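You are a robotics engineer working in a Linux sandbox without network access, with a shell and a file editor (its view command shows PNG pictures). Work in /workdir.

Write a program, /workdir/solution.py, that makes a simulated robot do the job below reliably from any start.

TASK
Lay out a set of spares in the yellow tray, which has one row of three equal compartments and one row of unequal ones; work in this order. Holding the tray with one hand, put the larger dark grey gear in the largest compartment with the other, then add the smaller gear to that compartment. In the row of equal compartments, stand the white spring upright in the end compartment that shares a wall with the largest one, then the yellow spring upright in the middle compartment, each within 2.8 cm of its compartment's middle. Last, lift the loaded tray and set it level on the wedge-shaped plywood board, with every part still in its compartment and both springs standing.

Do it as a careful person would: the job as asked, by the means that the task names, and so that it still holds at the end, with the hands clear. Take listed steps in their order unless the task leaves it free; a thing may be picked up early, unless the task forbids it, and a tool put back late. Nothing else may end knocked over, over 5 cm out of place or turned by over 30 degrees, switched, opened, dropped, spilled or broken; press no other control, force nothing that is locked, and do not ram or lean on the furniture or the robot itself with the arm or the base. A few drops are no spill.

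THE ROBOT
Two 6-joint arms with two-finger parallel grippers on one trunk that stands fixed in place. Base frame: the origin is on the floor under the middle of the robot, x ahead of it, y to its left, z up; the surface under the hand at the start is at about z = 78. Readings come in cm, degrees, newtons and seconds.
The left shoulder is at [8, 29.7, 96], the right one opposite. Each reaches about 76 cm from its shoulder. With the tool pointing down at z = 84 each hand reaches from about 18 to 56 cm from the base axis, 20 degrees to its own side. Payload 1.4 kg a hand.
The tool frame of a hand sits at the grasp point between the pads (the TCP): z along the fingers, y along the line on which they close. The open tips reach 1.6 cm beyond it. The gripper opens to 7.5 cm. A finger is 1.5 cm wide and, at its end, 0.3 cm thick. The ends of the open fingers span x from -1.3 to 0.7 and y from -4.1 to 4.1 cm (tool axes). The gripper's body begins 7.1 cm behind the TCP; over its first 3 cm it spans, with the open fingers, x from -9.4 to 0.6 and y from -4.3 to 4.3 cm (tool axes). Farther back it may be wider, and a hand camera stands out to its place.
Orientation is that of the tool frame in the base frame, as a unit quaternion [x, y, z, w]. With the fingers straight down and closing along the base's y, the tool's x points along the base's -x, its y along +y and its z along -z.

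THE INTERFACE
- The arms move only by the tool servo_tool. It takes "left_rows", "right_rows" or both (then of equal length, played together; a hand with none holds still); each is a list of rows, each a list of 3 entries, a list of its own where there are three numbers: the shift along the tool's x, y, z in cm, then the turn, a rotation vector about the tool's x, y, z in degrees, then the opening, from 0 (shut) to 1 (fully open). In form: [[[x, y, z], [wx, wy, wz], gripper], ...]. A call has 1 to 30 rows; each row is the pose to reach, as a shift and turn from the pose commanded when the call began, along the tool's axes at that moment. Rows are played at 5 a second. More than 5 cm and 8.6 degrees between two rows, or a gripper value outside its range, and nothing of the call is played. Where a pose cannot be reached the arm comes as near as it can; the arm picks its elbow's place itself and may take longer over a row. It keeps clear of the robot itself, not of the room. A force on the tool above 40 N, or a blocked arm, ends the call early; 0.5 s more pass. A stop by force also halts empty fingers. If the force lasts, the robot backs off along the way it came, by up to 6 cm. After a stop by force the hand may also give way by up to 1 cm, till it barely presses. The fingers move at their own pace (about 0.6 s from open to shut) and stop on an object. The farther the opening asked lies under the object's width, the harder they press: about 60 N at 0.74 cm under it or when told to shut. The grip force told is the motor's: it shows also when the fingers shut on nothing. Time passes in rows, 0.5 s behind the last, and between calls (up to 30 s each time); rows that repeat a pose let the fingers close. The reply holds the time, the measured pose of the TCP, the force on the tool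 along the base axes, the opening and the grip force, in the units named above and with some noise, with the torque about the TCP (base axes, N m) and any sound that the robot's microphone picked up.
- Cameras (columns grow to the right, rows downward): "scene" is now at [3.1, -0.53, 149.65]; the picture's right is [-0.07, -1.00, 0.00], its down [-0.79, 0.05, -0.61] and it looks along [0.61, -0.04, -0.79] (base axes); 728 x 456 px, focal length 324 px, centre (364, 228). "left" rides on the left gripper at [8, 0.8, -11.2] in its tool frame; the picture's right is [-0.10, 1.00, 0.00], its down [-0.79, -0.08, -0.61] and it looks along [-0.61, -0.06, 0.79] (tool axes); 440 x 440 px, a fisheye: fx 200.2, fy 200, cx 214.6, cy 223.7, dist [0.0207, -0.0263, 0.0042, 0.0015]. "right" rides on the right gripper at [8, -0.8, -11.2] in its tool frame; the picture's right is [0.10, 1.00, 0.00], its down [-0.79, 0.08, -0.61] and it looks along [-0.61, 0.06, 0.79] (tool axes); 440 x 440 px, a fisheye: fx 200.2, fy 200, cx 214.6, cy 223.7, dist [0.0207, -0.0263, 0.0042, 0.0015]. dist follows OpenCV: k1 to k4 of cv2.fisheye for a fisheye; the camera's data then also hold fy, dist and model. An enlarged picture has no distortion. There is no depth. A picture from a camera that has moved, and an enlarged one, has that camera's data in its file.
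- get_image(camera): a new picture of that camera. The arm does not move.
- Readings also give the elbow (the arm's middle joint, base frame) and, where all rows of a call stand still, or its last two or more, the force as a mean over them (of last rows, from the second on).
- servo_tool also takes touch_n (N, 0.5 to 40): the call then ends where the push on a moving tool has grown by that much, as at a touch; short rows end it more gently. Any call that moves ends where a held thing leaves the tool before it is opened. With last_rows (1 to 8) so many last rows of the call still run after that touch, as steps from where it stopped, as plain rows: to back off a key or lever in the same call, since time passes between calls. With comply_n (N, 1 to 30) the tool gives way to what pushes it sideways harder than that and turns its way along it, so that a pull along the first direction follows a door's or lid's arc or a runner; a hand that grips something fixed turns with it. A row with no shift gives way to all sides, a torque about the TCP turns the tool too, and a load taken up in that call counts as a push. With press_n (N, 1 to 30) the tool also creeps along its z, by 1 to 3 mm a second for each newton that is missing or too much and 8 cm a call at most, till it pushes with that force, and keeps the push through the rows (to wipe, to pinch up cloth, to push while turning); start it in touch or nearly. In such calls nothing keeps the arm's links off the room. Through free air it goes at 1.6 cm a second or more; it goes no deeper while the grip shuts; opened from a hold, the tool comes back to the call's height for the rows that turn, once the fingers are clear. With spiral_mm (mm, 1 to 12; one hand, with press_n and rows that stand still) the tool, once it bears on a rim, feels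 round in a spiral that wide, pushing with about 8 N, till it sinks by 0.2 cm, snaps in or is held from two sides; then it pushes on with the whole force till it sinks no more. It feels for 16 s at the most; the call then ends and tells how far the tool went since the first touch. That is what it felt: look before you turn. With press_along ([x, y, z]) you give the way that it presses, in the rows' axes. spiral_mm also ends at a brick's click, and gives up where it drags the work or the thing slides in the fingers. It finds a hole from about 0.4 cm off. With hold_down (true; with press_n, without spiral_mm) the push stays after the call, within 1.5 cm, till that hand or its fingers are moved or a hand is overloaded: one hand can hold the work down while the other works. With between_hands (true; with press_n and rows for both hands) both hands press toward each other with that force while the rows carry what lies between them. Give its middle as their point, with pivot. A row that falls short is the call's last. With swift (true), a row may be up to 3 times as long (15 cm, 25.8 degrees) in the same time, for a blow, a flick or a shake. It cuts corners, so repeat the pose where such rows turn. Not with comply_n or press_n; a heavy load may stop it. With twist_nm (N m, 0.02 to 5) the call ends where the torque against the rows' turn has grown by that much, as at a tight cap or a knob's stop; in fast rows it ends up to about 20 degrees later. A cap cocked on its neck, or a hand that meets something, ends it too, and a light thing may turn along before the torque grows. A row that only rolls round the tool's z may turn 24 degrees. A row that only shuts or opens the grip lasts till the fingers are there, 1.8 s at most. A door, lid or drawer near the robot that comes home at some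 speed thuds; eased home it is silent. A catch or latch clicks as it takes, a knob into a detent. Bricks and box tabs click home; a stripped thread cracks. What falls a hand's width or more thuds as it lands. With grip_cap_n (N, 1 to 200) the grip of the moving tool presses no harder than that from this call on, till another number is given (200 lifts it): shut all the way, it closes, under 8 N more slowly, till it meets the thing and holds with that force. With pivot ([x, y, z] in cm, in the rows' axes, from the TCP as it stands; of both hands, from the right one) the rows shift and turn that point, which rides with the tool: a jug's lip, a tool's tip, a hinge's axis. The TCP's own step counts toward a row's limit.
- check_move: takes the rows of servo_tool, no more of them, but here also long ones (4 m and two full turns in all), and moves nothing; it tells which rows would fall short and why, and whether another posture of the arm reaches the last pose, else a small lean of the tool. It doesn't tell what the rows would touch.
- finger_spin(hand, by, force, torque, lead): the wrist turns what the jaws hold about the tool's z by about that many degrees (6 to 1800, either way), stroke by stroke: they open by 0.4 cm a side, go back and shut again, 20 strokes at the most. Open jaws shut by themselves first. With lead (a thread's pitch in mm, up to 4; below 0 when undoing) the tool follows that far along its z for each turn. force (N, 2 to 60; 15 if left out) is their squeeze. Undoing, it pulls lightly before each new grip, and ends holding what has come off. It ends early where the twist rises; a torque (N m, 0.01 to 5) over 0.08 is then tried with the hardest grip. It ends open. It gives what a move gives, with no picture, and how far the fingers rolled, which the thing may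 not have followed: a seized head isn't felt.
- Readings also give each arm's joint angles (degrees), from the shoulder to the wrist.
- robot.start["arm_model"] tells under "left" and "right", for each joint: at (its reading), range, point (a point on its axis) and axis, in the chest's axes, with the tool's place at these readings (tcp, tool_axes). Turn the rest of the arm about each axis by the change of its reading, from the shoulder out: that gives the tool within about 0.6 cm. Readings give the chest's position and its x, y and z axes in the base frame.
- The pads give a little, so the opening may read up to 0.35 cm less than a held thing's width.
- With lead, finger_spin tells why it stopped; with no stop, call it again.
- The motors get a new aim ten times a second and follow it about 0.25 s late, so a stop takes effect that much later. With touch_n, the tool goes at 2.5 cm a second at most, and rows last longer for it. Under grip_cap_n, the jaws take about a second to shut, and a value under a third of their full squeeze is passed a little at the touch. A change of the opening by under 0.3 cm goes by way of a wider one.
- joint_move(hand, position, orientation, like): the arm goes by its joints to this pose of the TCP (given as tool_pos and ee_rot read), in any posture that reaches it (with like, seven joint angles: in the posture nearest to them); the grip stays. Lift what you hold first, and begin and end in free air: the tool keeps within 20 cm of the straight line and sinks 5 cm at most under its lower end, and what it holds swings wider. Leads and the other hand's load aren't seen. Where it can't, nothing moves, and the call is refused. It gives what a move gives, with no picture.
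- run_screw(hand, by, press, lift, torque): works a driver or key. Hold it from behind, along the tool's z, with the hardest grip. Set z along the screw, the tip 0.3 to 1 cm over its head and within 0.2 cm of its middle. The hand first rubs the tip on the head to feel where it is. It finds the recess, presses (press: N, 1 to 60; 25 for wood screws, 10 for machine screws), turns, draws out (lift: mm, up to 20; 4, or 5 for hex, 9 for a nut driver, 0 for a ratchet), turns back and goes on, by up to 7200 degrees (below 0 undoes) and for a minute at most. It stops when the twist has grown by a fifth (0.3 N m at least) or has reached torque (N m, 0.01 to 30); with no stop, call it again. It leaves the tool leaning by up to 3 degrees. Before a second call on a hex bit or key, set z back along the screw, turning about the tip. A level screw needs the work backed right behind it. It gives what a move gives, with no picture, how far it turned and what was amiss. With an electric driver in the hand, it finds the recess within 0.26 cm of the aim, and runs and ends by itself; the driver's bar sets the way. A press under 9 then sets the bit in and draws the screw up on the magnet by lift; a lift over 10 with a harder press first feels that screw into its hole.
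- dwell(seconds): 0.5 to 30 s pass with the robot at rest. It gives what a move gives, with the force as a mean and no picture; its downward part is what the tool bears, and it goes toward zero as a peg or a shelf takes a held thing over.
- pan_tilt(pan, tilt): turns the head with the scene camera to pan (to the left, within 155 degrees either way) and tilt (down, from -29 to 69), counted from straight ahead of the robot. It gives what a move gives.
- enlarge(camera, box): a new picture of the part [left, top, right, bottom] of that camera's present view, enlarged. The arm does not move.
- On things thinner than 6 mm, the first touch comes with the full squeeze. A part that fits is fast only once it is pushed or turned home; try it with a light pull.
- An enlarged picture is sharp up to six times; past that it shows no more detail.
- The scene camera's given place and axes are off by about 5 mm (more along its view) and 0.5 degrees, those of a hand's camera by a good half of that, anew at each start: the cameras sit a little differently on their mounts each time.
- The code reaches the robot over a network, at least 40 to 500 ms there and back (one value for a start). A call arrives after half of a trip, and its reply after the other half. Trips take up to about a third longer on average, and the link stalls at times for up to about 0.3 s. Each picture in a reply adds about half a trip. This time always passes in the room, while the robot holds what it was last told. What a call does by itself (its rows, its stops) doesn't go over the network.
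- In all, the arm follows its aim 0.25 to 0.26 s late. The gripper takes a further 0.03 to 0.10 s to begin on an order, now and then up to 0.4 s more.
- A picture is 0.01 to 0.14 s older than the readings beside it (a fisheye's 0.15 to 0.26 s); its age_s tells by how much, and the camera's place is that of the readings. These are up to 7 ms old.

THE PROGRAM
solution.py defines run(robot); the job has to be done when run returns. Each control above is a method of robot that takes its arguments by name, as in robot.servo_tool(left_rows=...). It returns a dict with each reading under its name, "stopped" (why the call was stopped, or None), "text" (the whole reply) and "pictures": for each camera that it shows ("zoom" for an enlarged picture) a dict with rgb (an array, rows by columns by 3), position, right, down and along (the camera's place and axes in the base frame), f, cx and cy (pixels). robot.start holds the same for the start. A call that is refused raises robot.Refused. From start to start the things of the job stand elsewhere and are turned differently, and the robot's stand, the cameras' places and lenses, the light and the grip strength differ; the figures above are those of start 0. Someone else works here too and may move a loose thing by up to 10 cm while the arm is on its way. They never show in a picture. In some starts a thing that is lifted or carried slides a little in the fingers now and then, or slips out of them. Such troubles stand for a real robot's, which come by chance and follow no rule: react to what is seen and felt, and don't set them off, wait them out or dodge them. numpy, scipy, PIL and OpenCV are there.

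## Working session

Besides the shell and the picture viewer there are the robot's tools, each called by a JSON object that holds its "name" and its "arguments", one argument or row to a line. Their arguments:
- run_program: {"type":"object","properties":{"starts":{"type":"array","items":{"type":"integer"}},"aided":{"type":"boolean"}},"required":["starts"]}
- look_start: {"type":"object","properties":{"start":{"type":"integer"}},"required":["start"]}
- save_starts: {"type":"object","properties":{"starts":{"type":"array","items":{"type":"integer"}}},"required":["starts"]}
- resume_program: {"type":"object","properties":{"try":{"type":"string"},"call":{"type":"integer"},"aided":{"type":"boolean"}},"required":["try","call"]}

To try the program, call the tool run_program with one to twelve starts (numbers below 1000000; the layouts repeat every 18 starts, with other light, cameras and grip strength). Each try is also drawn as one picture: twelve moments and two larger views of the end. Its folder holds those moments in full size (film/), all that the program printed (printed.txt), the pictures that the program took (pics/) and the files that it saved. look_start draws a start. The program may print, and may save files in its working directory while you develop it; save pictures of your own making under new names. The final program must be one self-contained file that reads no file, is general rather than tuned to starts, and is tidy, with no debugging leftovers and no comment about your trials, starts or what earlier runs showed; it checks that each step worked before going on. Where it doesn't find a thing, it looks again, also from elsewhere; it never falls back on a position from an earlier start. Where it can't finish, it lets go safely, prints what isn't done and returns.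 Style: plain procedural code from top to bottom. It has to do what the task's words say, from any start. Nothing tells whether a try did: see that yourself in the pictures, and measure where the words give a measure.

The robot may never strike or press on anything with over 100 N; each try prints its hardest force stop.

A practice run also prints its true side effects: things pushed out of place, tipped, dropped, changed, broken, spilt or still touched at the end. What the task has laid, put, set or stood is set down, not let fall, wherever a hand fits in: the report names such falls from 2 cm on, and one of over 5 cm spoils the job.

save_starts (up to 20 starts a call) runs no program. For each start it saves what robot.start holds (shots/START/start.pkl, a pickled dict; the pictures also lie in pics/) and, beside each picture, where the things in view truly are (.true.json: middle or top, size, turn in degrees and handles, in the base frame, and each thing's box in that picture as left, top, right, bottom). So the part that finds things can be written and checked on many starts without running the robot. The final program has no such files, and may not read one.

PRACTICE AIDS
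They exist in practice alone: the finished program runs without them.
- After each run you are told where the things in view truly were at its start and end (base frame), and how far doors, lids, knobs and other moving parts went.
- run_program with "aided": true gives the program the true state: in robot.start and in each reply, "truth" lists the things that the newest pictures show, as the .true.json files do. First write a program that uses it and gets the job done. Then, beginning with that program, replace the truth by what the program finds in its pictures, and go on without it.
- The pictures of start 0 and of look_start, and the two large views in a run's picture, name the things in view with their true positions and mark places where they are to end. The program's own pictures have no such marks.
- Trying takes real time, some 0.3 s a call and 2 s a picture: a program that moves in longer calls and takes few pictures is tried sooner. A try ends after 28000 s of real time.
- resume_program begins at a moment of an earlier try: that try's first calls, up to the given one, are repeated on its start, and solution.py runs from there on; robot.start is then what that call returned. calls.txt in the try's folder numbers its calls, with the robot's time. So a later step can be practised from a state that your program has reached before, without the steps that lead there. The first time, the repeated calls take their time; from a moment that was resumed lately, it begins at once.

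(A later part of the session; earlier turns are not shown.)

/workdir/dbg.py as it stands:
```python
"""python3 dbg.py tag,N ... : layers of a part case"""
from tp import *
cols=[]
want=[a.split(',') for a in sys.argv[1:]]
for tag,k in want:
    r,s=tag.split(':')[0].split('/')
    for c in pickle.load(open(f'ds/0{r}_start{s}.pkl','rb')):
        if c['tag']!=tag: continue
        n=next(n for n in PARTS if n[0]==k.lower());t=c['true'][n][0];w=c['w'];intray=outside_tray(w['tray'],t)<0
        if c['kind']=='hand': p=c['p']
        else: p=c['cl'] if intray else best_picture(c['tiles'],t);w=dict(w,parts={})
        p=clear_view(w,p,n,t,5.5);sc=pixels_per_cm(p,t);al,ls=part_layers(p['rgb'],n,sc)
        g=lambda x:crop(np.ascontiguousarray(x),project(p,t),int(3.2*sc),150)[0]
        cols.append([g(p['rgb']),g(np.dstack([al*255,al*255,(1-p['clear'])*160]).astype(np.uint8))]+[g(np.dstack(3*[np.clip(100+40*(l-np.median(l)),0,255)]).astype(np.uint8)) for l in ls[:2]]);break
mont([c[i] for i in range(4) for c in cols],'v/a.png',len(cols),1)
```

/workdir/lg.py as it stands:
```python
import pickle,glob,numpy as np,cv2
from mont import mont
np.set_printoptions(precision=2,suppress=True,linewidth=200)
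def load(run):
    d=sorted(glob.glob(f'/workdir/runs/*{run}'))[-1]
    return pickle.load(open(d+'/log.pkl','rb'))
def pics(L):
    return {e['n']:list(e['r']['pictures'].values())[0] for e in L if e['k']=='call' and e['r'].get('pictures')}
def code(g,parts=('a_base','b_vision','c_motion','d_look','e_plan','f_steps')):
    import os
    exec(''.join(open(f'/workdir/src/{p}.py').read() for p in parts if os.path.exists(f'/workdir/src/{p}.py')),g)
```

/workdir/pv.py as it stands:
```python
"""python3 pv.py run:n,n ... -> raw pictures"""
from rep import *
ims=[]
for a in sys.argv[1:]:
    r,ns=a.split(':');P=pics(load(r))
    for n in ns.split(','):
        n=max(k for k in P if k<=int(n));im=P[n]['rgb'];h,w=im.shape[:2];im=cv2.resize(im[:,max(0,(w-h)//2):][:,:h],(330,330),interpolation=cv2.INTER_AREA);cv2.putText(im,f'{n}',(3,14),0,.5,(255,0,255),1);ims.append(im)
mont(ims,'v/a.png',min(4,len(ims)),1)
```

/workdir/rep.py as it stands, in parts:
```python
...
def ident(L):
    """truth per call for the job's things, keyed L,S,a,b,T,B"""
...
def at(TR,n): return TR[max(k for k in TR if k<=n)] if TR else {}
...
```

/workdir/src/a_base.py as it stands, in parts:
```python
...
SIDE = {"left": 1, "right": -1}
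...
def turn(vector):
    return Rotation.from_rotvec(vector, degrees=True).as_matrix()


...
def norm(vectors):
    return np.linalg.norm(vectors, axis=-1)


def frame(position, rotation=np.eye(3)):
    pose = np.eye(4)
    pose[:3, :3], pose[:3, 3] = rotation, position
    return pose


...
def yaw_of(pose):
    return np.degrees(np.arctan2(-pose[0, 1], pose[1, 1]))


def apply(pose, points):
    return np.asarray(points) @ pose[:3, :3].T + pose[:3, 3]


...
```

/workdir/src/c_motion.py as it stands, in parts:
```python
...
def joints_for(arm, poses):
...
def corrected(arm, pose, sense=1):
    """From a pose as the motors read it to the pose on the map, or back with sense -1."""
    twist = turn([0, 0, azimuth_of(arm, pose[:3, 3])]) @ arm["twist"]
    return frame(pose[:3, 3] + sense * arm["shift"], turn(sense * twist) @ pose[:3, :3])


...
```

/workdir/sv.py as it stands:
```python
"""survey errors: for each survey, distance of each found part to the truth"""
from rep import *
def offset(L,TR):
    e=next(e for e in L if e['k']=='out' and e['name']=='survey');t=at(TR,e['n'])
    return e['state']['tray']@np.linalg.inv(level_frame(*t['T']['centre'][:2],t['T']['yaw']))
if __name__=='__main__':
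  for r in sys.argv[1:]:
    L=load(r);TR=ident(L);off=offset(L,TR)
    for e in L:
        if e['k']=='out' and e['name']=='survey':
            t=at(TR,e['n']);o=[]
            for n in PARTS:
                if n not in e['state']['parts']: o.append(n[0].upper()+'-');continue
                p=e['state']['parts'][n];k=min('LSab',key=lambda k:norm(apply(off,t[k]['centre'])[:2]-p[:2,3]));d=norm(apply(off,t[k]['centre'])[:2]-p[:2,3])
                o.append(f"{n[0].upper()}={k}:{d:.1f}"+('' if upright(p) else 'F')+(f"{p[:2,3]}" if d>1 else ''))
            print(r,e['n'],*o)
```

{"name": "run_program", "arguments": {
  "starts": [10,11,12,13,14,15],
  "aided": true
}}

```text
start 10: the program ran to its end; ended at 422 s after 242 calls; force stops 0; side effects: none; picture: runs/013_start10/film.png
truly, at the start (base frame, cm): pinion gear middle [34.6, 0.8, 78.7], turned -52.0 degrees; parts tray middle [49.5, 8.8, 79.5], turned 70.0 degrees; parts tray large compartment top [53.9, 11.3, 78.2], turned 70.0 degrees; pinion gear middle [56.0, 52.2, 78.7], turned -161.0 degrees; shock spring middle [44.3, 33.4, 80.2], turned 63.0 degrees; parts tray top [49.5, 8.8, 78.4], turned 70.0 degrees; shock spring middle [38.2, 33.5, 80.2], turned -30.0 degrees; plywood offcut middle [50.4, -12.9, 78.4], turned -70.0 degrees; insulating tape middle [46.0, 57.8, 78.9], turned -90.0 degrees
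truly, at the end (base frame, cm): pinion gear middle [55.4, -13.9, 79.9], turned -54.0 degrees; parts tray middle [50.4, -13.4, 80.3], turned 50.0 degrees; parts tray large compartment top [55.4, -12.5, 79.0], turned 50.0 degrees; pinion gear middle [58.0, -11.8, 79.9], turned -115.0 degrees; shock spring middle [51.4, -7.2, 81.4], turned 78.0 degrees; parts tray top [50.4, -13.4, 79.2], turned 50.0 degrees; shock spring middle [48.0, -11.5, 81.4], turned -15.0 degrees; plywood offcut middle [50.4, -12.9, 78.4], turned -70.0 degrees; insulating tape middle [46.0, 57.8, 78.9], turned -90.0 degrees; marker pen middle [42.0, -83.0, 78.9], turned -70.0 degrees
truly, parts that move: motor fan rotor turns from 0 (shut) to 360 (open) degrees: 0 at the start, 0 to 0 on the way, 0 at the end; rear left body pad turns from -12 (shut) to 12 (open) degrees: -0 at the start, -0 to -0 on the way, -0 at the end; front left steering knuckle turns from -18 (shut) to 18 (open) degrees: 0 at the start, 0 to 0 on the way, 0 at the end; front left wheel hub turns from 0 (shut) to 360 (open) degrees: -0 at the start, -0 to -0 on the way, -0 at the end; front left body pad turns from -12 (shut) to 12 (open) degrees: -0 at the start, -0 to -0 on the way, -0 at the end; rear left wheel hub turns from 0 (shut) to 360 (open) degrees: 0 at the start, 0 to 0 on the way, 0 at the end; left battery strap turns from 0 (shut) to 100 (open) degrees: -0 at the start, -0 to -0 on the way, -0 at the end
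Looking again, as the larger gear has slipped out.
Looking again, as the fingers missed the tray's wall.
Looking again, as the smaller gear has slipped out.
Done: the loaded tray stands on the board.

start 11: the program ran to its end; ended at 413 s after 257 calls; force stops 0; side effects: none; picture: runs/013_start11/film.png
truly, at the start (base frame, cm): pinion gear middle [39.7, -4.1, 78.7], turned -92.0 degrees; parts tray middle [59.0, 5.0, 79.5], turned -46.0 degrees; parts tray large compartment top [59.4, 0.0, 78.2], turned -46.0 degrees; pinion gear middle [57.9, 20.7, 78.7], turned -25.0 degrees; shock spring middle [54.7, 32.4, 80.2], turned 20.0 degrees; parts tray top [59.0, 5.0, 78.4], turned -46.0 degrees; shock spring middle [53.1, 28.2, 80.2], turned -140.0 degrees; plywood offcut middle [49.6, -28.1, 78.4], turned -119.0 degrees; insulating tape middle [51.0, 42.4, 78.9], turned -90.0 degrees
truly, at the end (base frame, cm): pinion gear middle [53.6, -29.7, 79.9], turned -118.0 degrees; parts tray middle [49.4, -28.4, 80.3], turned 10.0 degrees; parts tray large compartment top [53.8, -30.9, 79.0], turned 10.0 degrees; pinion gear middle [56.0, -29.8, 79.9], turned 40.0 degrees; shock spring middle [54.1, -24.5, 81.4], turned -38.0 degrees; parts tray top [49.4, -28.4, 79.2], turned 10.0 degrees; shock spring middle [48.8, -25.3, 81.4], turned -155.0 degrees; plywood offcut middle [49.6, -28.1, 78.4], turned -119.0 degrees
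truly, parts that move: left battery strap turns from 0 (shut) to 100 (open) degrees: -0 at the start, -0 to -0 on the way, -0 at the end; motor fan rotor turns from 0 (shut) to 360 (open) degrees: 0 at the start, 0 to 0 on the way, 0 at the end; front left steering knuckle turns from -18 (shut) to 18 (open) degrees: 0 at the start, 0 to 0 on the way, 0 at the end; front left wheel hub turns from 0 (shut) to 360 (open) degrees: -0 at the start, -0 to -0 on the way, -0 at the end; rear left wheel hub turns from 0 (shut) to 360 (open) degrees: 0 at the start, 0 to 0 on the way, 0 at the end; front left body pad turns from -12 (shut) to 12 (open) degrees: -0 at the start, -0 to -0 on the way, -0 at the end; rear left body pad turns from -12 (shut) to 12 (open) degrees: -0 at the start, -0 to -0 on the way, -0 at the end
Looking again, as the smaller gear is not where it should be.
Looking again, as the smaller gear is not where it should be.
Done: the loaded tray stands on the board.

start 12: the program ran to its end; ended at 304 s after 192 calls; force stops 0; side effects: none; picture: runs/013_start12/film.png
truly, at the start (base frame, cm): pinion gear middle [44.5, -16.6, 78.7], turned -11.0 degrees; parts tray middle [59.4, -3.2, 79.5], turned 23.0 degrees; parts tray large compartment top [64.2, -4.7, 78.2], turned 23.0 degrees; pinion gear middle [50.7, 14.8, 78.7], turned -104.0 degrees; shock spring middle [50.8, 19.2, 80.2], turned -149.0 degrees; parts tray top [59.4, -3.2, 78.4], turned 23.0 degrees; shock spring middle [40.9, 24.2, 80.2], turned -63.0 degrees; plywood offcut middle [46.3, -35.8, 78.4], turned -178.0 degrees; insulating tape middle [51.0, 32.2, 78.9], turned -90.0 degrees
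truly, at the end (base frame, cm): pinion gear middle [48.3, -30.8, 79.9], turned 53.0 degrees; parts tray middle [45.6, -35.9, 80.3], turned 110.0 degrees; parts tray large compartment top [47.2, -31.1, 79.0], turned 110.0 degrees; pinion gear middle [45.6, -30.4, 79.9], turned -6.0 degrees; shock spring middle [40.9, -32.1, 81.4], turned -75.0 degrees; parts tray top [45.6, -35.9, 79.2], turned 110.0 degrees; shock spring middle [42.5, -37.0, 81.4], turned -100.0 degrees; plywood offcut middle [46.3, -35.8, 78.4], turned -178.0 degrees
truly, parts that move: motor fan rotor turns from 0 (shut) to 360 (open) degrees: 0 at the start, 0 to 0 on the way, 0 at the end; rear left body pad turns from -12 (shut) to 12 (open) degrees: -0 at the start, -0 to -0 on the way, -0 at the end; rear left wheel hub turns from 0 (shut) to 360 (open) degrees: 0 at the start, 0 to 0 on the way, 0 at the end; front left steering knuckle turns from -18 (shut) to 18 (open) degrees: 0 at the start, 0 to 0 on the way, 0 at the end; front left wheel hub turns from 0 (shut) to 360 (open) degrees: -0 at the start, -0 to -0 on the way, -0 at the end; front left body pad turns from -12 (shut) to 12 (open) degrees: -0 at the start, -0 to -0 on the way, -0 at the end
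Done: the loaded tray stands on the board.

start 13: the program ran to its end; ended at 391 s after 228 calls; force stops 0; side effects: none; picture: runs/013_start13/film.png
truly, at the start (base frame, cm): pinion gear middle [60.4, -15.5, 78.7], turned 126.0 degrees; parts tray middle [60.0, 4.8, 79.5], turned 179.0 degrees; parts tray large compartment top [56.1, 8.0, 78.2], turned 179.0 degrees; pinion gear middle [44.4, 14.9, 78.7], turned -57.0 degrees; shock spring middle [54.2, 15.1, 80.2], turned -55.0 degrees; parts tray top [60.0, 4.8, 78.4], turned 179.0 degrees; shock spring middle [48.9, 16.2, 80.2], turned 133.0 degrees; plywood offcut middle [55.0, -31.9, 78.4], turned 3.0 degrees; insulating tape middle [52.1, 38.0, 78.9], turned -90.0 degrees
truly, at the end (base frame, cm): pinion gear middle [56.8, -26.7, 79.9], turned 160.0 degrees; parts tray middle [55.4, -31.7, 80.3], turned 130.0 degrees; parts tray large compartment top [55.3, -26.6, 79.0], turned 130.0 degrees; pinion gear middle [53.8, -26.2, 79.9], turned -37.0 degrees; shock spring middle [49.3, -29.8, 81.4], turned -49.0 degrees; parts tray top [55.4, -31.7, 79.2], turned 130.0 degrees; shock spring middle [53.4, -33.6, 81.4], turned 124.0 degrees; plywood offcut middle [55.0, -31.9, 78.4], turned 3.0 degrees
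truly, parts that move: front left steering knuckle turns from -18 (shut) to 18 (open) degrees: 0 at the start, 0 to 0 on the way, 0 at the end; rear left body pad turns from -12 (shut) to 12 (open) degrees: -0 at the start, -0 to -0 on the way, -0 at the end; motor fan rotor turns from 0 (shut) to 360 (open) degrees: 0 at the start, 0 to 0 on the way, 0 at the end; left battery strap turns from 0 (shut) to 100 (open) degrees: -0 at the start, -0 to -0 on the way, -0 at the end; front left wheel hub turns from 0 (shut) to 360 (open) degrees: -0 at the start, -0 to -0 on the way, -0 at the end
Looking again, as the larger gear is not where it should be.
Done: the loaded tray stands on the board.

start 14: the program ran to its end; ended at 318 s after 204 calls; force stops 0; side effects: none; picture: runs/013_start14/film.png
truly, at the start (base frame, cm): pinion gear middle [46.0, -7.6, 78.7], turned -90.0 degrees; parts tray middle [52.1, 4.0, 79.5], turned 18.0 degrees; parts tray large compartment top [56.8, 2.2, 78.2], turned 18.0 degrees; pinion gear middle [54.2, 33.6, 78.7], turned -26.0 degrees; shock spring middle [61.1, 32.5, 80.2], turned -100.0 degrees; parts tray top [52.1, 4.0, 78.4], turned 18.0 degrees; shock spring middle [45.9, 17.7, 80.2], turned -136.0 degrees; plywood offcut middle [43.0, -33.2, 78.4], turned 1.0 degrees; insulating tape middle [51.0, 42.6, 78.9], turned -90.0 degrees
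truly, at the end (base frame, cm): pinion gear middle [40.7, -38.4, 79.9], turned 149.0 degrees; parts tray middle [43.4, -33.1, 80.3], turned -69.0 degrees; parts tray large compartment top [41.8, -37.9, 79.0], turned -69.0 degrees; pinion gear middle [43.8, -38.5, 79.9], turned 165.0 degrees; shock spring middle [48.5, -36.8, 81.4], turned 80.0 degrees; parts tray top [43.4, -33.1, 79.2], turned -69.0 degrees; shock spring middle [46.6, -31.7, 81.4], turned 140.0 degrees; plywood offcut middle [43.0, -33.2, 78.4], turned 1.0 degrees
truly, parts that move: rear left body pad turns from -12 (shut) to 12 (open) degrees: -0 at the start, -0 to -0 on the way, -0 at the end; front left steering knuckle turns from -18 (shut) to 18 (open) degrees: 0 at the start, 0 to 0 on the way, 0 at the end; motor fan rotor turns from 0 (shut) to 360 (open) degrees: 0 at the start, 0 to 0 on the way, 0 at the end; front left body pad turns from -12 (shut) to 12 (open) degrees: -0 at the start, -0 to -0 on the way, -0 at the end; front left wheel hub turns from 0 (shut) to 360 (open) degrees: -0 at the start, -0 to -0 on the way, -0 at the end; rear left wheel hub turns from 0 (shut) to 360 (open) degrees: 0 at the start, 0 to 0 on the way, 0 at the end
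Done: the loaded tray stands on the board.

start 15: the program ran to its end; ended at 447 s after 248 calls; force stops 0; side effects: board was pushed out of place; picture: runs/013_start15/film.png
truly, at the start (base frame, cm): pinion gear middle [60.9, -17.6, 78.7], turned 7.0 degrees; parts tray middle [56.5, -3.1, 79.5], turned -129.0 degrees; parts tray large compartment top [51.6, -4.1, 78.2], turned -129.0 degrees; pinion gear middle [47.7, 18.2, 78.7], turned -117.0 degrees; shock spring middle [62.5, 28.2, 80.2], turned -32.0 degrees; parts tray top [56.5, -3.1, 78.4], turned -129.0 degrees; shock spring middle [47.2, 23.3, 80.2], turned -99.0 degrees; plywood offcut middle [57.9, -37.0, 78.4], turned -95.0 degrees; insulating tape middle [56.0, 32.3, 78.9], turned -90.0 degrees
truly, at the end (base frame, cm): pinion gear middle [58.6, -50.6, 79.9], turned -98.0 degrees; parts tray middle [51.8, -49.4, 80.3], turned 19.0 degrees; parts tray large compartment top [56.6, -51.1, 79.0], turned 19.0 degrees; pinion gear middle [54.5, -51.9, 79.9], turned 79.0 degrees; shock spring middle [55.9, -44.8, 81.4], turned 177.0 degrees; parts tray top [51.8, -49.4, 79.2], turned 19.0 degrees; shock spring middle [51.0, -46.5, 81.4], turned 125.0 degrees; plywood offcut middle [52.3, -49.2, 78.4], turned -123.0 degrees
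truly, parts that move: left battery strap turns from 0 (shut) to 100 (open) degrees: -0 at the start, -0 to -0 on the way, -0 at the end; rear left wheel hub turns from 0 (shut) to 360 (open) degrees: 0 at the start, 0 to 0 on the way, 0 at the end; rear left body pad turns from -12 (shut) to 12 (open) degrees: -0 at the start, -0 to -0 on the way, -0 at the end; front left steering knuckle turns from -18 (shut) to 18 (open) degrees: 0 at the start, 0 to 0 on the way, 0 at the end; motor fan rotor turns from 0 (shut) to 360 (open) degrees: 0 at the start, 0 to 0 on the way, 0 at the end; front left wheel hub turns from 0 (shut) to 360 (open) degrees: -0 at the start, -0 to -0 on the way, -0 at the end; front left body pad turns from -12 (shut) to 12 (open) degrees: -0 at the start, -0 to -0 on the way, -0 at the end
Looking again, as the board has been moved.
Done: the loaded tray stands on the board.
```

```bash
cd /workdir && python3 rep.py 013; cat > mv.py <<'E'
"""true moves of things: python3 mv.py run KEYS a b"""
from rep import *
L=load(sys.argv[1]);TR=ident(L);st=[];last={}
for e in L:
    if e['k']=='in': st.append(e['name'])
    if e['k'] in('out','err'): st.pop()
    if e['k']=='call':
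        t=at(TR,e['n']);o=[]
        for k in sys.argv[2]:
            if k not in t: continue
            s=f"{k}{t[k]['centre']} y{t[k]['yaw']:.0f} t{t[k]['tilt']}"
            if s!=last.get(k) or e['n']==int(sys.argv[3]): o.append(s)
            last[k]=s
        if o and int(sys.argv[3])<=e['n']<=int(sys.argv[4]): print(e['n'],'/'.join(st[-2:]),*o)
E
python3 mv.py 013_start15 TB 170 250
```

```text
10 | Ll@18 97 91 w2.55 !32:the larger gear has slipped out') | Ll@40 98 96 w2.55 > 95 Hr@61 34 31 w0.00 !72:the fingers missed the tray's wall") | Hr@80 101 97 w0.23 65 Ll@88 98 97 w2.57 > 64 noreg noreg 61 Sl@108 97 93 w1.77 > !121:the smaller gear has slipped out') | Hr@136 104 99 w0.23 69 Sl@144 89 87 w1.77 > 72 44 Wl@168 96 97 w2.13 > 84 100 Yl@190 100 100 w2.26 > 82 67 Tr@211 102 97 w0.21 71 60 65 67 94 |
   => L(2.8,-4.2) S(6.1,-4.8) a(5.4,3.2) b(-0.1,3.1) T(0.5,-0.2,z2.3,t0)
11 | Tl@18 104 102 w0.22 76 71 63 65 101 Ll@44 94 94 w2.57 > 86 Hr@65 102 noreg 99 w0.22 noreg 68 Ll@77 85 92 w2.57 > 78 97 Sl@97 0 !100:the smaller gear is not where it should be') | Hr@114 92 noreg 92 w0.22 noreg 49 Sl@123 noreg 0 !127:the smaller gear is not where it should be') | Hr@141 106 noreg 92 w0.22 noreg 48 Sl@151 91 64 w1.77 > 67 96 Wl@179 95 95 w2.14 > 80 95 Yl@203 100 100 w2.26 > 82 73 Tr@225 98 85 w0.22 57 59 57 57 83 |
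   => L(3.9,-2.0) S(6.3,-2.5) a(5.3,3.0) b(-0.1,3.2) T(0.4,-0.0,z2.3,t0)
12 | Tr@18 79 83 w0.22 60 56 67 67 82 Lr@39 97 97 w2.57 > 98 Hr@59 106 99 w0.22 74 Ll@68 97 96 w2.57 > 75 71 Sl@88 98 0 w1.78 > 82 42 Wl@114 94 89 w2.27 > 94 60 Yl@139 100 100 w2.00 > 81 68 Tr@161 101 87 w0.11 92 96 81 83 88 |
   => L(3.9,-4.3) S(5.2,-1.9) a(5.2,3.1) b(0.0,3.3) T(0.7,0.1,z2.3,t0)
13 | Tl@18 92 78 w0.12 90 88 90 noreg 87 91 Lr@44 97 92 w2.55 > noreg 98 Hr@66 97 92 w0.23 74 Ll@75 0 !79:the larger gear is not where it should be') | Hr@93 101 87 w0.23 74 Ll@103 95 93 w2.58 > 82 46 Sl@126 96 93 w1.80 > 94 98 Wl@149 95 89 w2.27 > 80 99 Yl@173 100 100 w2.30 > 85 77 Tr@195 106 97 w0.10 99 99 100 99 103 |
   => L(2.9,-4.3) S(5.2,-2.3) a(5.4,3.5) b(-0.2,2.8) T(0.4,0.2,z2.3,t0)
14 | Tl@18 91 77 w0.09 81 88 92 90 93 Ll@43 97 94 w2.55 > 97 Hr@65 105 100 w0.24 72 Ll@74 96 91 w2.55 > 76 41 Sl@97 96 92 w1.80 > 85 48 Wl@123 89 90 w1.98 > 99 99 Yl@148 96 96 w2.01 > 78 67 Tr@170 101 85 w0.24 65 66 70 68 98 |
   => L(4.0,-4.4) S(5.2,-1.6) a(5.3,3.4) b(-0.2,3.5) T(0.4,0.1,z2.3,t0)
15 | Tr@18 94 79 w0.24 65 70 68 68 89 Lr@41 92 95 w2.55 > 97 Ll@60 95 97 w2.58 > 94 Hr@85 101 71 w0.24 67 Ll@97 94 94 w2.58 > 74 53 Sl@120 96 94 w1.77 > 87 32 Wl@146 94 92 w2.28 > 91 100 Yl@171 100 100 w2.28 > 97 81 Tr@191 93 79 w0.24 71 65 !208:the board has been moved') | Tr@217 88 91 w0.12 94 96 94 92 102 |
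   => L(6.0,-3.3) S(1.7,-3.2) a(5.4,3.0) b(0.2,3.0) T(0.4,-0.3,z2.3,t0)
170 look_at_part/hand_look T[54.0, 4.1, 79.5] y137 t0 B[57.9, -37.0, 78.4] y-95 t0
200 grip_tray/set_fingers T[54.0, 4.0, 79.6] y138 t0
202 move_tray/move T[53.5, 3.7, 80.5] y138 t2
203 move_tray/move T[54.2, 3.9, 81.7] y138 t0
205 move_tray/move T[54.0, 3.9, 81.4] y138 t0
206 move_tray/travel T[57.8, -31.6, 80.9] y60 t6 B[54.5, -45.3, 78.4] y-115 t0
207 move_tray/travel T[57.9, -35.9, 81.0] y52 t7 B[52.5, -48.9, 78.4] y-123 t0
209 put_down_here/move T[58.1, -36.1, 80.9] y52 t6
210 let_go/set_fingers T[58.1, -35.9, 79.8] y52 t2
226 grip_tray/set_fingers T[57.9, -36.1, 79.9] y52 t2 B[52.3, -49.1, 78.4] y-123 t0
228 move_tray/move T[57.5, -36.1, 80.9] y53 t2 B[52.3, -49.2, 78.4] y-123 t0
229 move_tray/move T[57.8, -36.2, 82.1] y53 t1
231 move_tray/move T[57.8, -36.3, 81.5] y52 t0
232 move_tray/travel T[51.9, -49.1, 81.7] y20 t1
235 move_tray/move T[51.3, -49.2, 81.0] y20 t0
237 move_tray/move T[51.8, -49.4, 80.5] y19 t1
238 let_go/set_fingers T[51.8, -49.4, 80.3] y19 t0
```

```bash
cd /workdir && python3 mv.py 013_start10 TL 25 80; python3 mv.py 013_start11 S 90 160; python3 mv.py 013_start13 L 64 80; cat > t15.py <<'E'
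from rep import *
L=load(sys.argv[1])
for e in L:
    if e['k']=='out' and e['name'] in('fit_tray','find_tray') and int(sys.argv[2])<=e['n']<=int(sys.argv[3]):
        T=e['r'][0] if e['name']=='fit_tray' else e['r'];print(e['n'],e['name'],T[:3,3],round(yaw_of(T)),round(e['r'][1],2) if e['name']=='fit_tray' else '',(e['a'][1][:2,3],round(yaw_of(e['a'][1]))) if e['name']=='fit_tray' else '')
E
python3 t15.py 013_start10 30 80; python3 show.py 013_start11:100,127,159 013_start12:95,108 013_start15:140 013_start14:96 013_start13:125
```

```text
25 pick_up/move T[49.5, 8.8, 79.5] y70 t0 L[34.6, 0.8, 78.7] y-52 t0
31 pick_up/set_fingers L[34.7, 0.9, 78.8] y-52 t0
32 pick_up/move L[33.2, 0.7, 78.7] y-54 t0
50 pick_up/set_fingers L[33.4, 0.9, 78.8] y-55 t1
51 pick_up/move L[33.1, 0.7, 82.8] y-55 t0
52 hover/travel L[38.2, 21.1, 82.4] y-41 t1
54 set_down/move L[38.9, 21.0, 82.4] y-40 t2
55 set_down/move L[37.9, 21.2, 79.4] y-40 t0
57 set_down/move L[38.0, 21.3, 78.8] y-40 t1
58 let_go/set_fingers L[38.0, 21.3, 78.7] y-40 t0
65 hover/travel T[55.2, 15.7, 79.5] y70 t0
90 set_down/move S[57.9, 20.7, 78.7] y-25 t0
64 let_go/move L[45.7, 21.7, 78.7] y145 t0
77 hover/travel L[47.5, 27.2, 78.7] y145 t0
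39 fit_tray [49.53  8.85 77.73] 70 0.94 (array([49.74,  8.99]), 69)
39 fit_tray [60.91 13.96 62.68] 160 0.67 (array([49.74,  8.99]), 159)
39 find_tray [49.53  8.85 77.73] 70  
40 fit_tray [49.34  8.76 78.  ] 70 1.01 (array([49.53,  8.85]), 70)
66 fit_tray [50.66 10.19 79.02] 74 0.34 (array([49.34,  8.76]), 70)
69 fit_tray [51.16 10.17 78.44] 73 0.31 (array([50.66, 10.19]), 74)
79 fit_tray [55.05 15.65 77.92] 70 1.05 (array([55.38, 15.89]), 70)
79 fit_tray [67.63 22.3  62.88] 160 0.68 (array([55.38, 15.89]), 160)
79 find_tray [55.05 15.65 77.92] 70  
80 fit_tray [54.99 15.62 78.  ] 70 1.03 (array([55.05, 15.65]), 70)Traceback (most recent call last):
  File "/workdir/show.py", line 24, in <module>
    ims+=[view(L,int(n)) for n in ns.split(',')]
          ~~~~^^^^^^^^^^
  File "/workdir/show.py", line 13, in view
    p=posed(L,n);fits=[(e['a'][2],e['r']) for e in L if e['k']=='out' and e['name']=='see_part' and e['a'][1]==('pic',n)]
  File "/workdir/show.py", line 7, in posed
    p=picture_from({'pictures':{'a':pics(L)[n]}},'a')
                                    ~~~~~~~^^^
KeyError: 108
```

```bash
cd /workdir && python3 mk.py runs/013*; python3 tp.py h 013
```

```text
hand larger gear true 41 46 53 61 71 85 86 91 | false 0
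hand smaller gear true 0 0 0 0 32 44 48 64 | false
hand white spring true 60 89 89 89 90 92 94 94 | false
hand yellow spring true 67 67 68 73 77 81 96 96 | false
10 pictures
```

View /workdir/v/a.png

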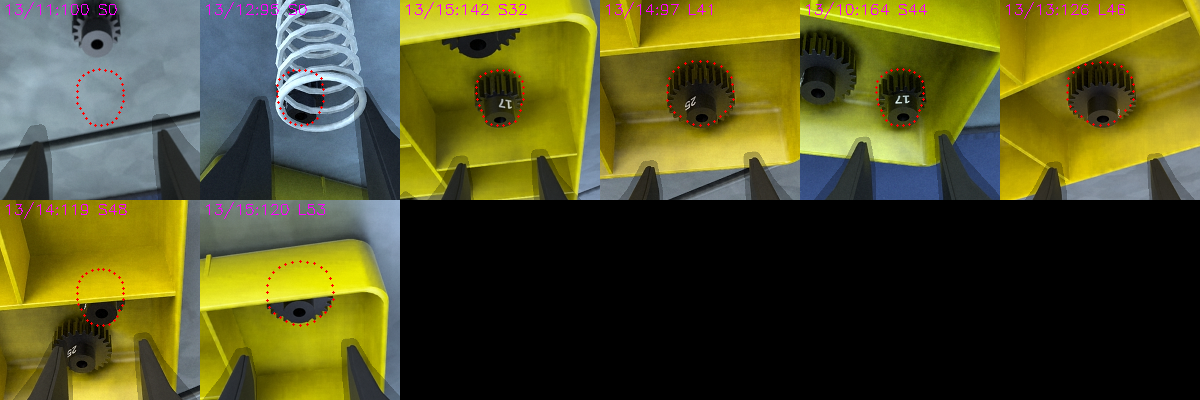

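```bash
cd /workdir && cat > hs.py <<'E'
"""hand corrections: python3 hs.py run a b"""
from rep import *
L=load(sys.argv[1])
for e in L:
    if e['k']=='out' and e['name']=='register': ok=e['r'] is not None
    if e['k']=='out' and e['name']=='hand_look' and int(sys.argv[2])<=e['n']<=int(sys.argv[3]):
        a=e['state'][e['a'][1]];print(e['n'],e['a'][1][0],a['read'][:3,3].round(0),joints_for(a,a['read']).round(0),a['shift'].round(1),a['twist'].round(1),'' if ok else 'noreg')
E
python3 hs.py 013_start11 60 165; python3 pv.py 013_start11:99,126,155,72; cp v/a.png v/b.png; python3 dbg.py 13/15:142,S 13/14:97,L 13/10:164,S 13/13:126,L
```

```text
60 l [45. 27. 80.] [  4.  35. 100.  33.  90.   5.] [-0.3 -0.1  0.2] [ 1.2 -2.5 -1. ] 
64 l [46. 27. 83.] [ 4. 32. 97. 39. 91.  4.] [-0.3  0.1  0.2] [ 1.2 -2.4 -0.7] 
70 r [40. 13. 84.] [ 56.  42.  86.  12. 104.   6.] [-0.5 -0.6 -0.6] [ 2.   0.3 -0.6] 
73 r [40. 13. 81.] [ 56.  46.  86.   8. 105.   8.] [-0.5 -0.6 -0.6] [ 2.   0.3 -0.6] noreg
77 r [40. 13. 81.] [ 55.  47.  86.   7. 105.   8.] [-0.5 -0.6 -0.6] [ 2.   0.3 -0.6] noreg
80 l [46. 27. 83.] [ 4. 36. 91. 46. 90.  4.] [-0.3  0.1  0.1] [ 1.2 -2.5 -0.8] 
83 l [46. 27. 80.] [ 4. 39. 93. 41. 90.  5.] [-0.3  0.1  0.1] [ 1.  -2.5 -0.8] 
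89 l [53. 13. 84.] [ 21.  64.  38.  71.  85. -23.] [-0.5 -0.2 -0. ] [ 1.1 -2.  -0.7] 
92 l [53. 13. 80.] [ 20.  65.  44.  64.  85. -24.] [-0.5 -0.4 -0. ] [ 1.1 -2.1 -1.1] 
96 l [53. 14. 83.] [ 20.  63.  41.  70.  85. -24.] [-0.5 -0.4 -0.1] [ 1.1 -2.1 -1. ] 
99 l [58. 21. 85.] [ 9. 64. 36. 66. 89.  1.] [-2.2 -0.  -1.7] [ 1.1  1.2 -1. ] 
117 r [40. 13. 85.] [ 56.  42.  84.  14. 105.   8.] [-0.5 -0.5 -0.6] [ 2.2  0.8 -0.8] 
120 r [40. 13. 81.] [ 56.  46.  87.   7. 105.   7.] [-0.5 -0.5 -0.6] [ 2.2  0.8 -0.8] noreg
123 r [40. 14. 81.] [ 56.  46.  87.   6. 105.   8.] [-0.5 -0.5 -0.6] [ 2.2  0.8 -0.8] noreg
126 l [60. 21. 87.] [  9.  72.  17.  74.  84. -19.] [-2.2 -0.  -1.7] [ 1.1  1.2 -1. ] noreg
144 r [40. 13. 85.] [ 56.  42.  85.  13. 105.   7.] [-0.5 -0.6 -0.6] [ 2.3  0.6 -0.5] 
147 r [40. 13. 81.] [ 56.  47.  86.   7. 105.   7.] [-0.5 -0.6 -0.6] [ 2.3  0.6 -0.5] noreg
151 r [40. 13. 81.] [ 56.  46.  87.   7. 105.   7.] [-0.5 -0.6 -0.6] [ 2.3  0.6 -0.5] noreg
154 l [60. 21. 86.] [  9.  74.  14.  78.  79. -38.] [ 0.1 -0.3  0.7] [ 1.1 -3.4 -0.6] 
158 l [57. 21. 80.] [ 10.  75.  27.  72.  80. -38.] [-0.6  0.   0. ] [ 1.1 -2.2 -1. ] 
```

View /workdir/v/b.png

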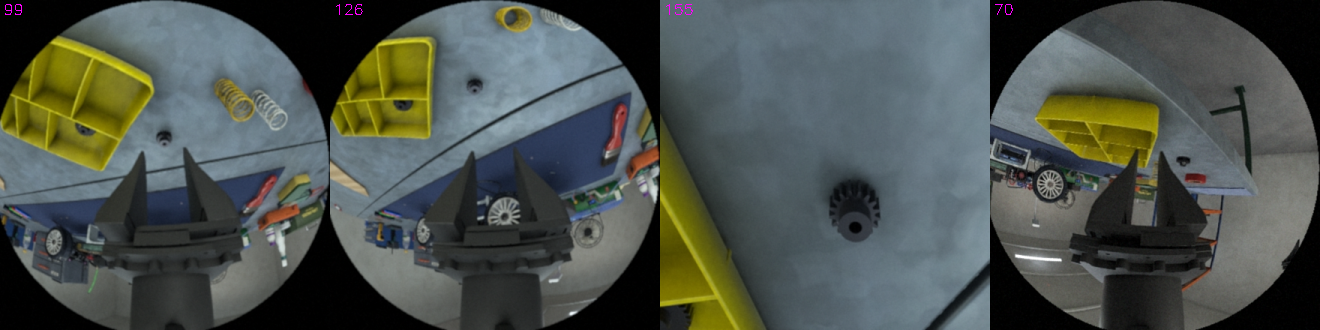

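View /workdir/v/a.png

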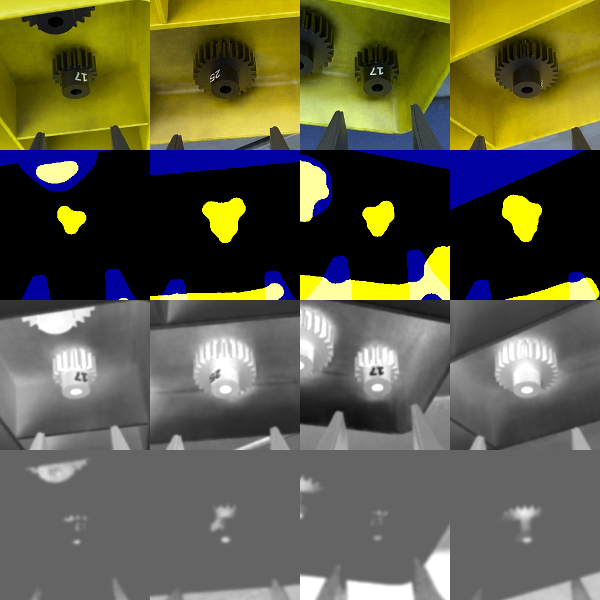

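```bash
cd /workdir && python3 - <<'E'
from rep import *
L=load('013_start11')
for e in L:
    if e['k']=='call' and (97<=e['n']<=102):
        r=e['r'];p=list((r.get('pictures') or {}).values())
        print(e['n'],e['name'],e['t'],len(e['kw'].get('left_rows',[])),e['kw'].get('box'),r.get('left_tool_pos'),r.get('left_joint angles'),p and (p[0]['position'],p[0].get('age_s')))
D=[]
for d in glob.glob('runs/01[23]_*'):
    L=pickle.load(open(d+'/log.pkl','rb'));last={};ref={}
    for e in L:
        if e['k']!='call': continue
        r=e['r']
        for h in SIDE:
            if f'{h}_tool_pos' in r and e['name'] not in('get_image','enlarge'): last[h]=frame(r[f"{h}_tool_pos"], Rotation.from_quat(r[f"{h}_ee_rot"]).as_matrix())
            if e['kw'].get('camera')==h:
                c=apply(np.linalg.inv(last[h]),list(r['pictures'].values())[0]['position']);D.append((round(norm(c-ref.setdefault(h,c)),2),d[5:],e['n']))
print(len(D),sorted(D)[::-1][:8])
E
```

```text
97 enlarge 147.4 0 [161, 127, 277, 243] None None (array([46.74, 20.91, 93.33]), 0.214)
98 servo_tool 151.6 14 None [58.08, 20.96, 85.4] [9.4, 63.7, 0.0, 35.3, 65.8, 88.8, 1.0] []
99 get_image 151.6 0 None None None (array([47.75, 23.52, 94.17]), 0.232)
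100 enlarge 151.6 0 [164, 132, 272, 240] None None (array([47.84, 23.53, 94.31]), 0.206)
101 servo_tool 153.7 3 None [58.27, 20.94, 85.68] [9.4, 63.8, 0.0, 34.7, 65.8, 88.8, 1.0] []
102 servo_tool 156.1 9 None [57.83, 21.11, 90.36] [9.2, 68.0, 0.0, 15.4, 80.5, 88.8, 1.1] []
590 [(np.float64(0.27), '013_start11', 100), (np.float64(0.24), '013_start13', 187), (np.float64(0.18), '012_start9', 68), (np.float64(0.18), '012_start11', 133), (np.float64(0.18), '012_start11', 52), (np.float64(0.17), '012_start9', 206), (np.float64(0.17), '012_start9', 55), (np.float64(0.17), '012_start11', 178)]
```

```bash
cd /workdir && python3 - <<'E'
from rep import *
L=load('013_start11')
for e in L:
    if e['k']=='in' and e['name']=='travel' and e['n']==97: a=e['state']['left'];print(e['a'][2][:3,3],joints_for(a,e['a'][2]),joints_for(a,corrected(a,e['a'][2],-1)))
    if e['k']=='call' and e['n']==98:
        for r in e['kw']['left_rows']: p=a['read']@frame(r[0],turn(r[1]));print(p[:3,3],joints_for(a,p))
        print(e['r']['text'][:300])
E
```

```text
[57.22 20.71 83.5 ] [10.3  60.16 46.49 58.34 90.08  0.29] [ 9.45 66.79 33.32 66.96 89.04  0.73]
[52.67 13.51 84.21] [ 19.79  63.52  38.27  71.86  84.78 -24.  ]
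[52.66 13.52 86.09] [ 19.79  64.28  32.49  76.88  84.78 -24.01]
[53.14 14.38 86.99] [ 18.51  65.23  28.55  79.24  84.96 -21.25]
[54.21 15.27 86.98] [ 17.    65.41  28.2   77.49  85.3  -17.99]
[54.88 16.3  86.98] [ 15.53  65.73  27.57  76.89  85.73 -14.71]
[55.55 17.33 86.98] [ 14.12  66.25  26.56  76.48  86.27 -11.39]
[55.83 18.45 86.97] [12.75 67.03 25.03 77.29 86.9  -8.05]
[56.47 19.48 86.97] [11.44 68.22 22.7  77.67 87.64 -4.68]
[57.07 20.51 86.94] [10.17 69.03 21.15 77.61 88.49 -1.28]
[57.88 21.24 86.74] [ 9.25 68.96 21.83 75.54 89.2   1.32]
[57.86 21.24 84.85] [ 9.25 65.94 32.16 68.23 89.21  1.33]
[57.86 21.23 83.91] [ 9.25 65.49 35.18 65.66 89.21  1.33]
[57.86 21.23 83.91] [ 9.25 65.49 35.18 65.66 89.21  1.33]
[57.86 21.23 83.91] [ 9.25 65.49 35.18 65.66 89.21  1.33]
time_s: 151.6
left_tool_pos: [58.08, 20.96, 85.4]
left_ee_rot: [0.073, 0.988, -0.023, 0.131]
left_ft_force: [-15.7, 2.3, -1.9]
left_mean force: [-6.17, 0.76, -1.19]
left_wrist_torque: [-0.06, -0.08, -0.03]
left_gripper_width: 3.69
left_finger_force: 0.1
left_joint angles: [9.4, 63.7, 0.0, 35.3, 65.8
```

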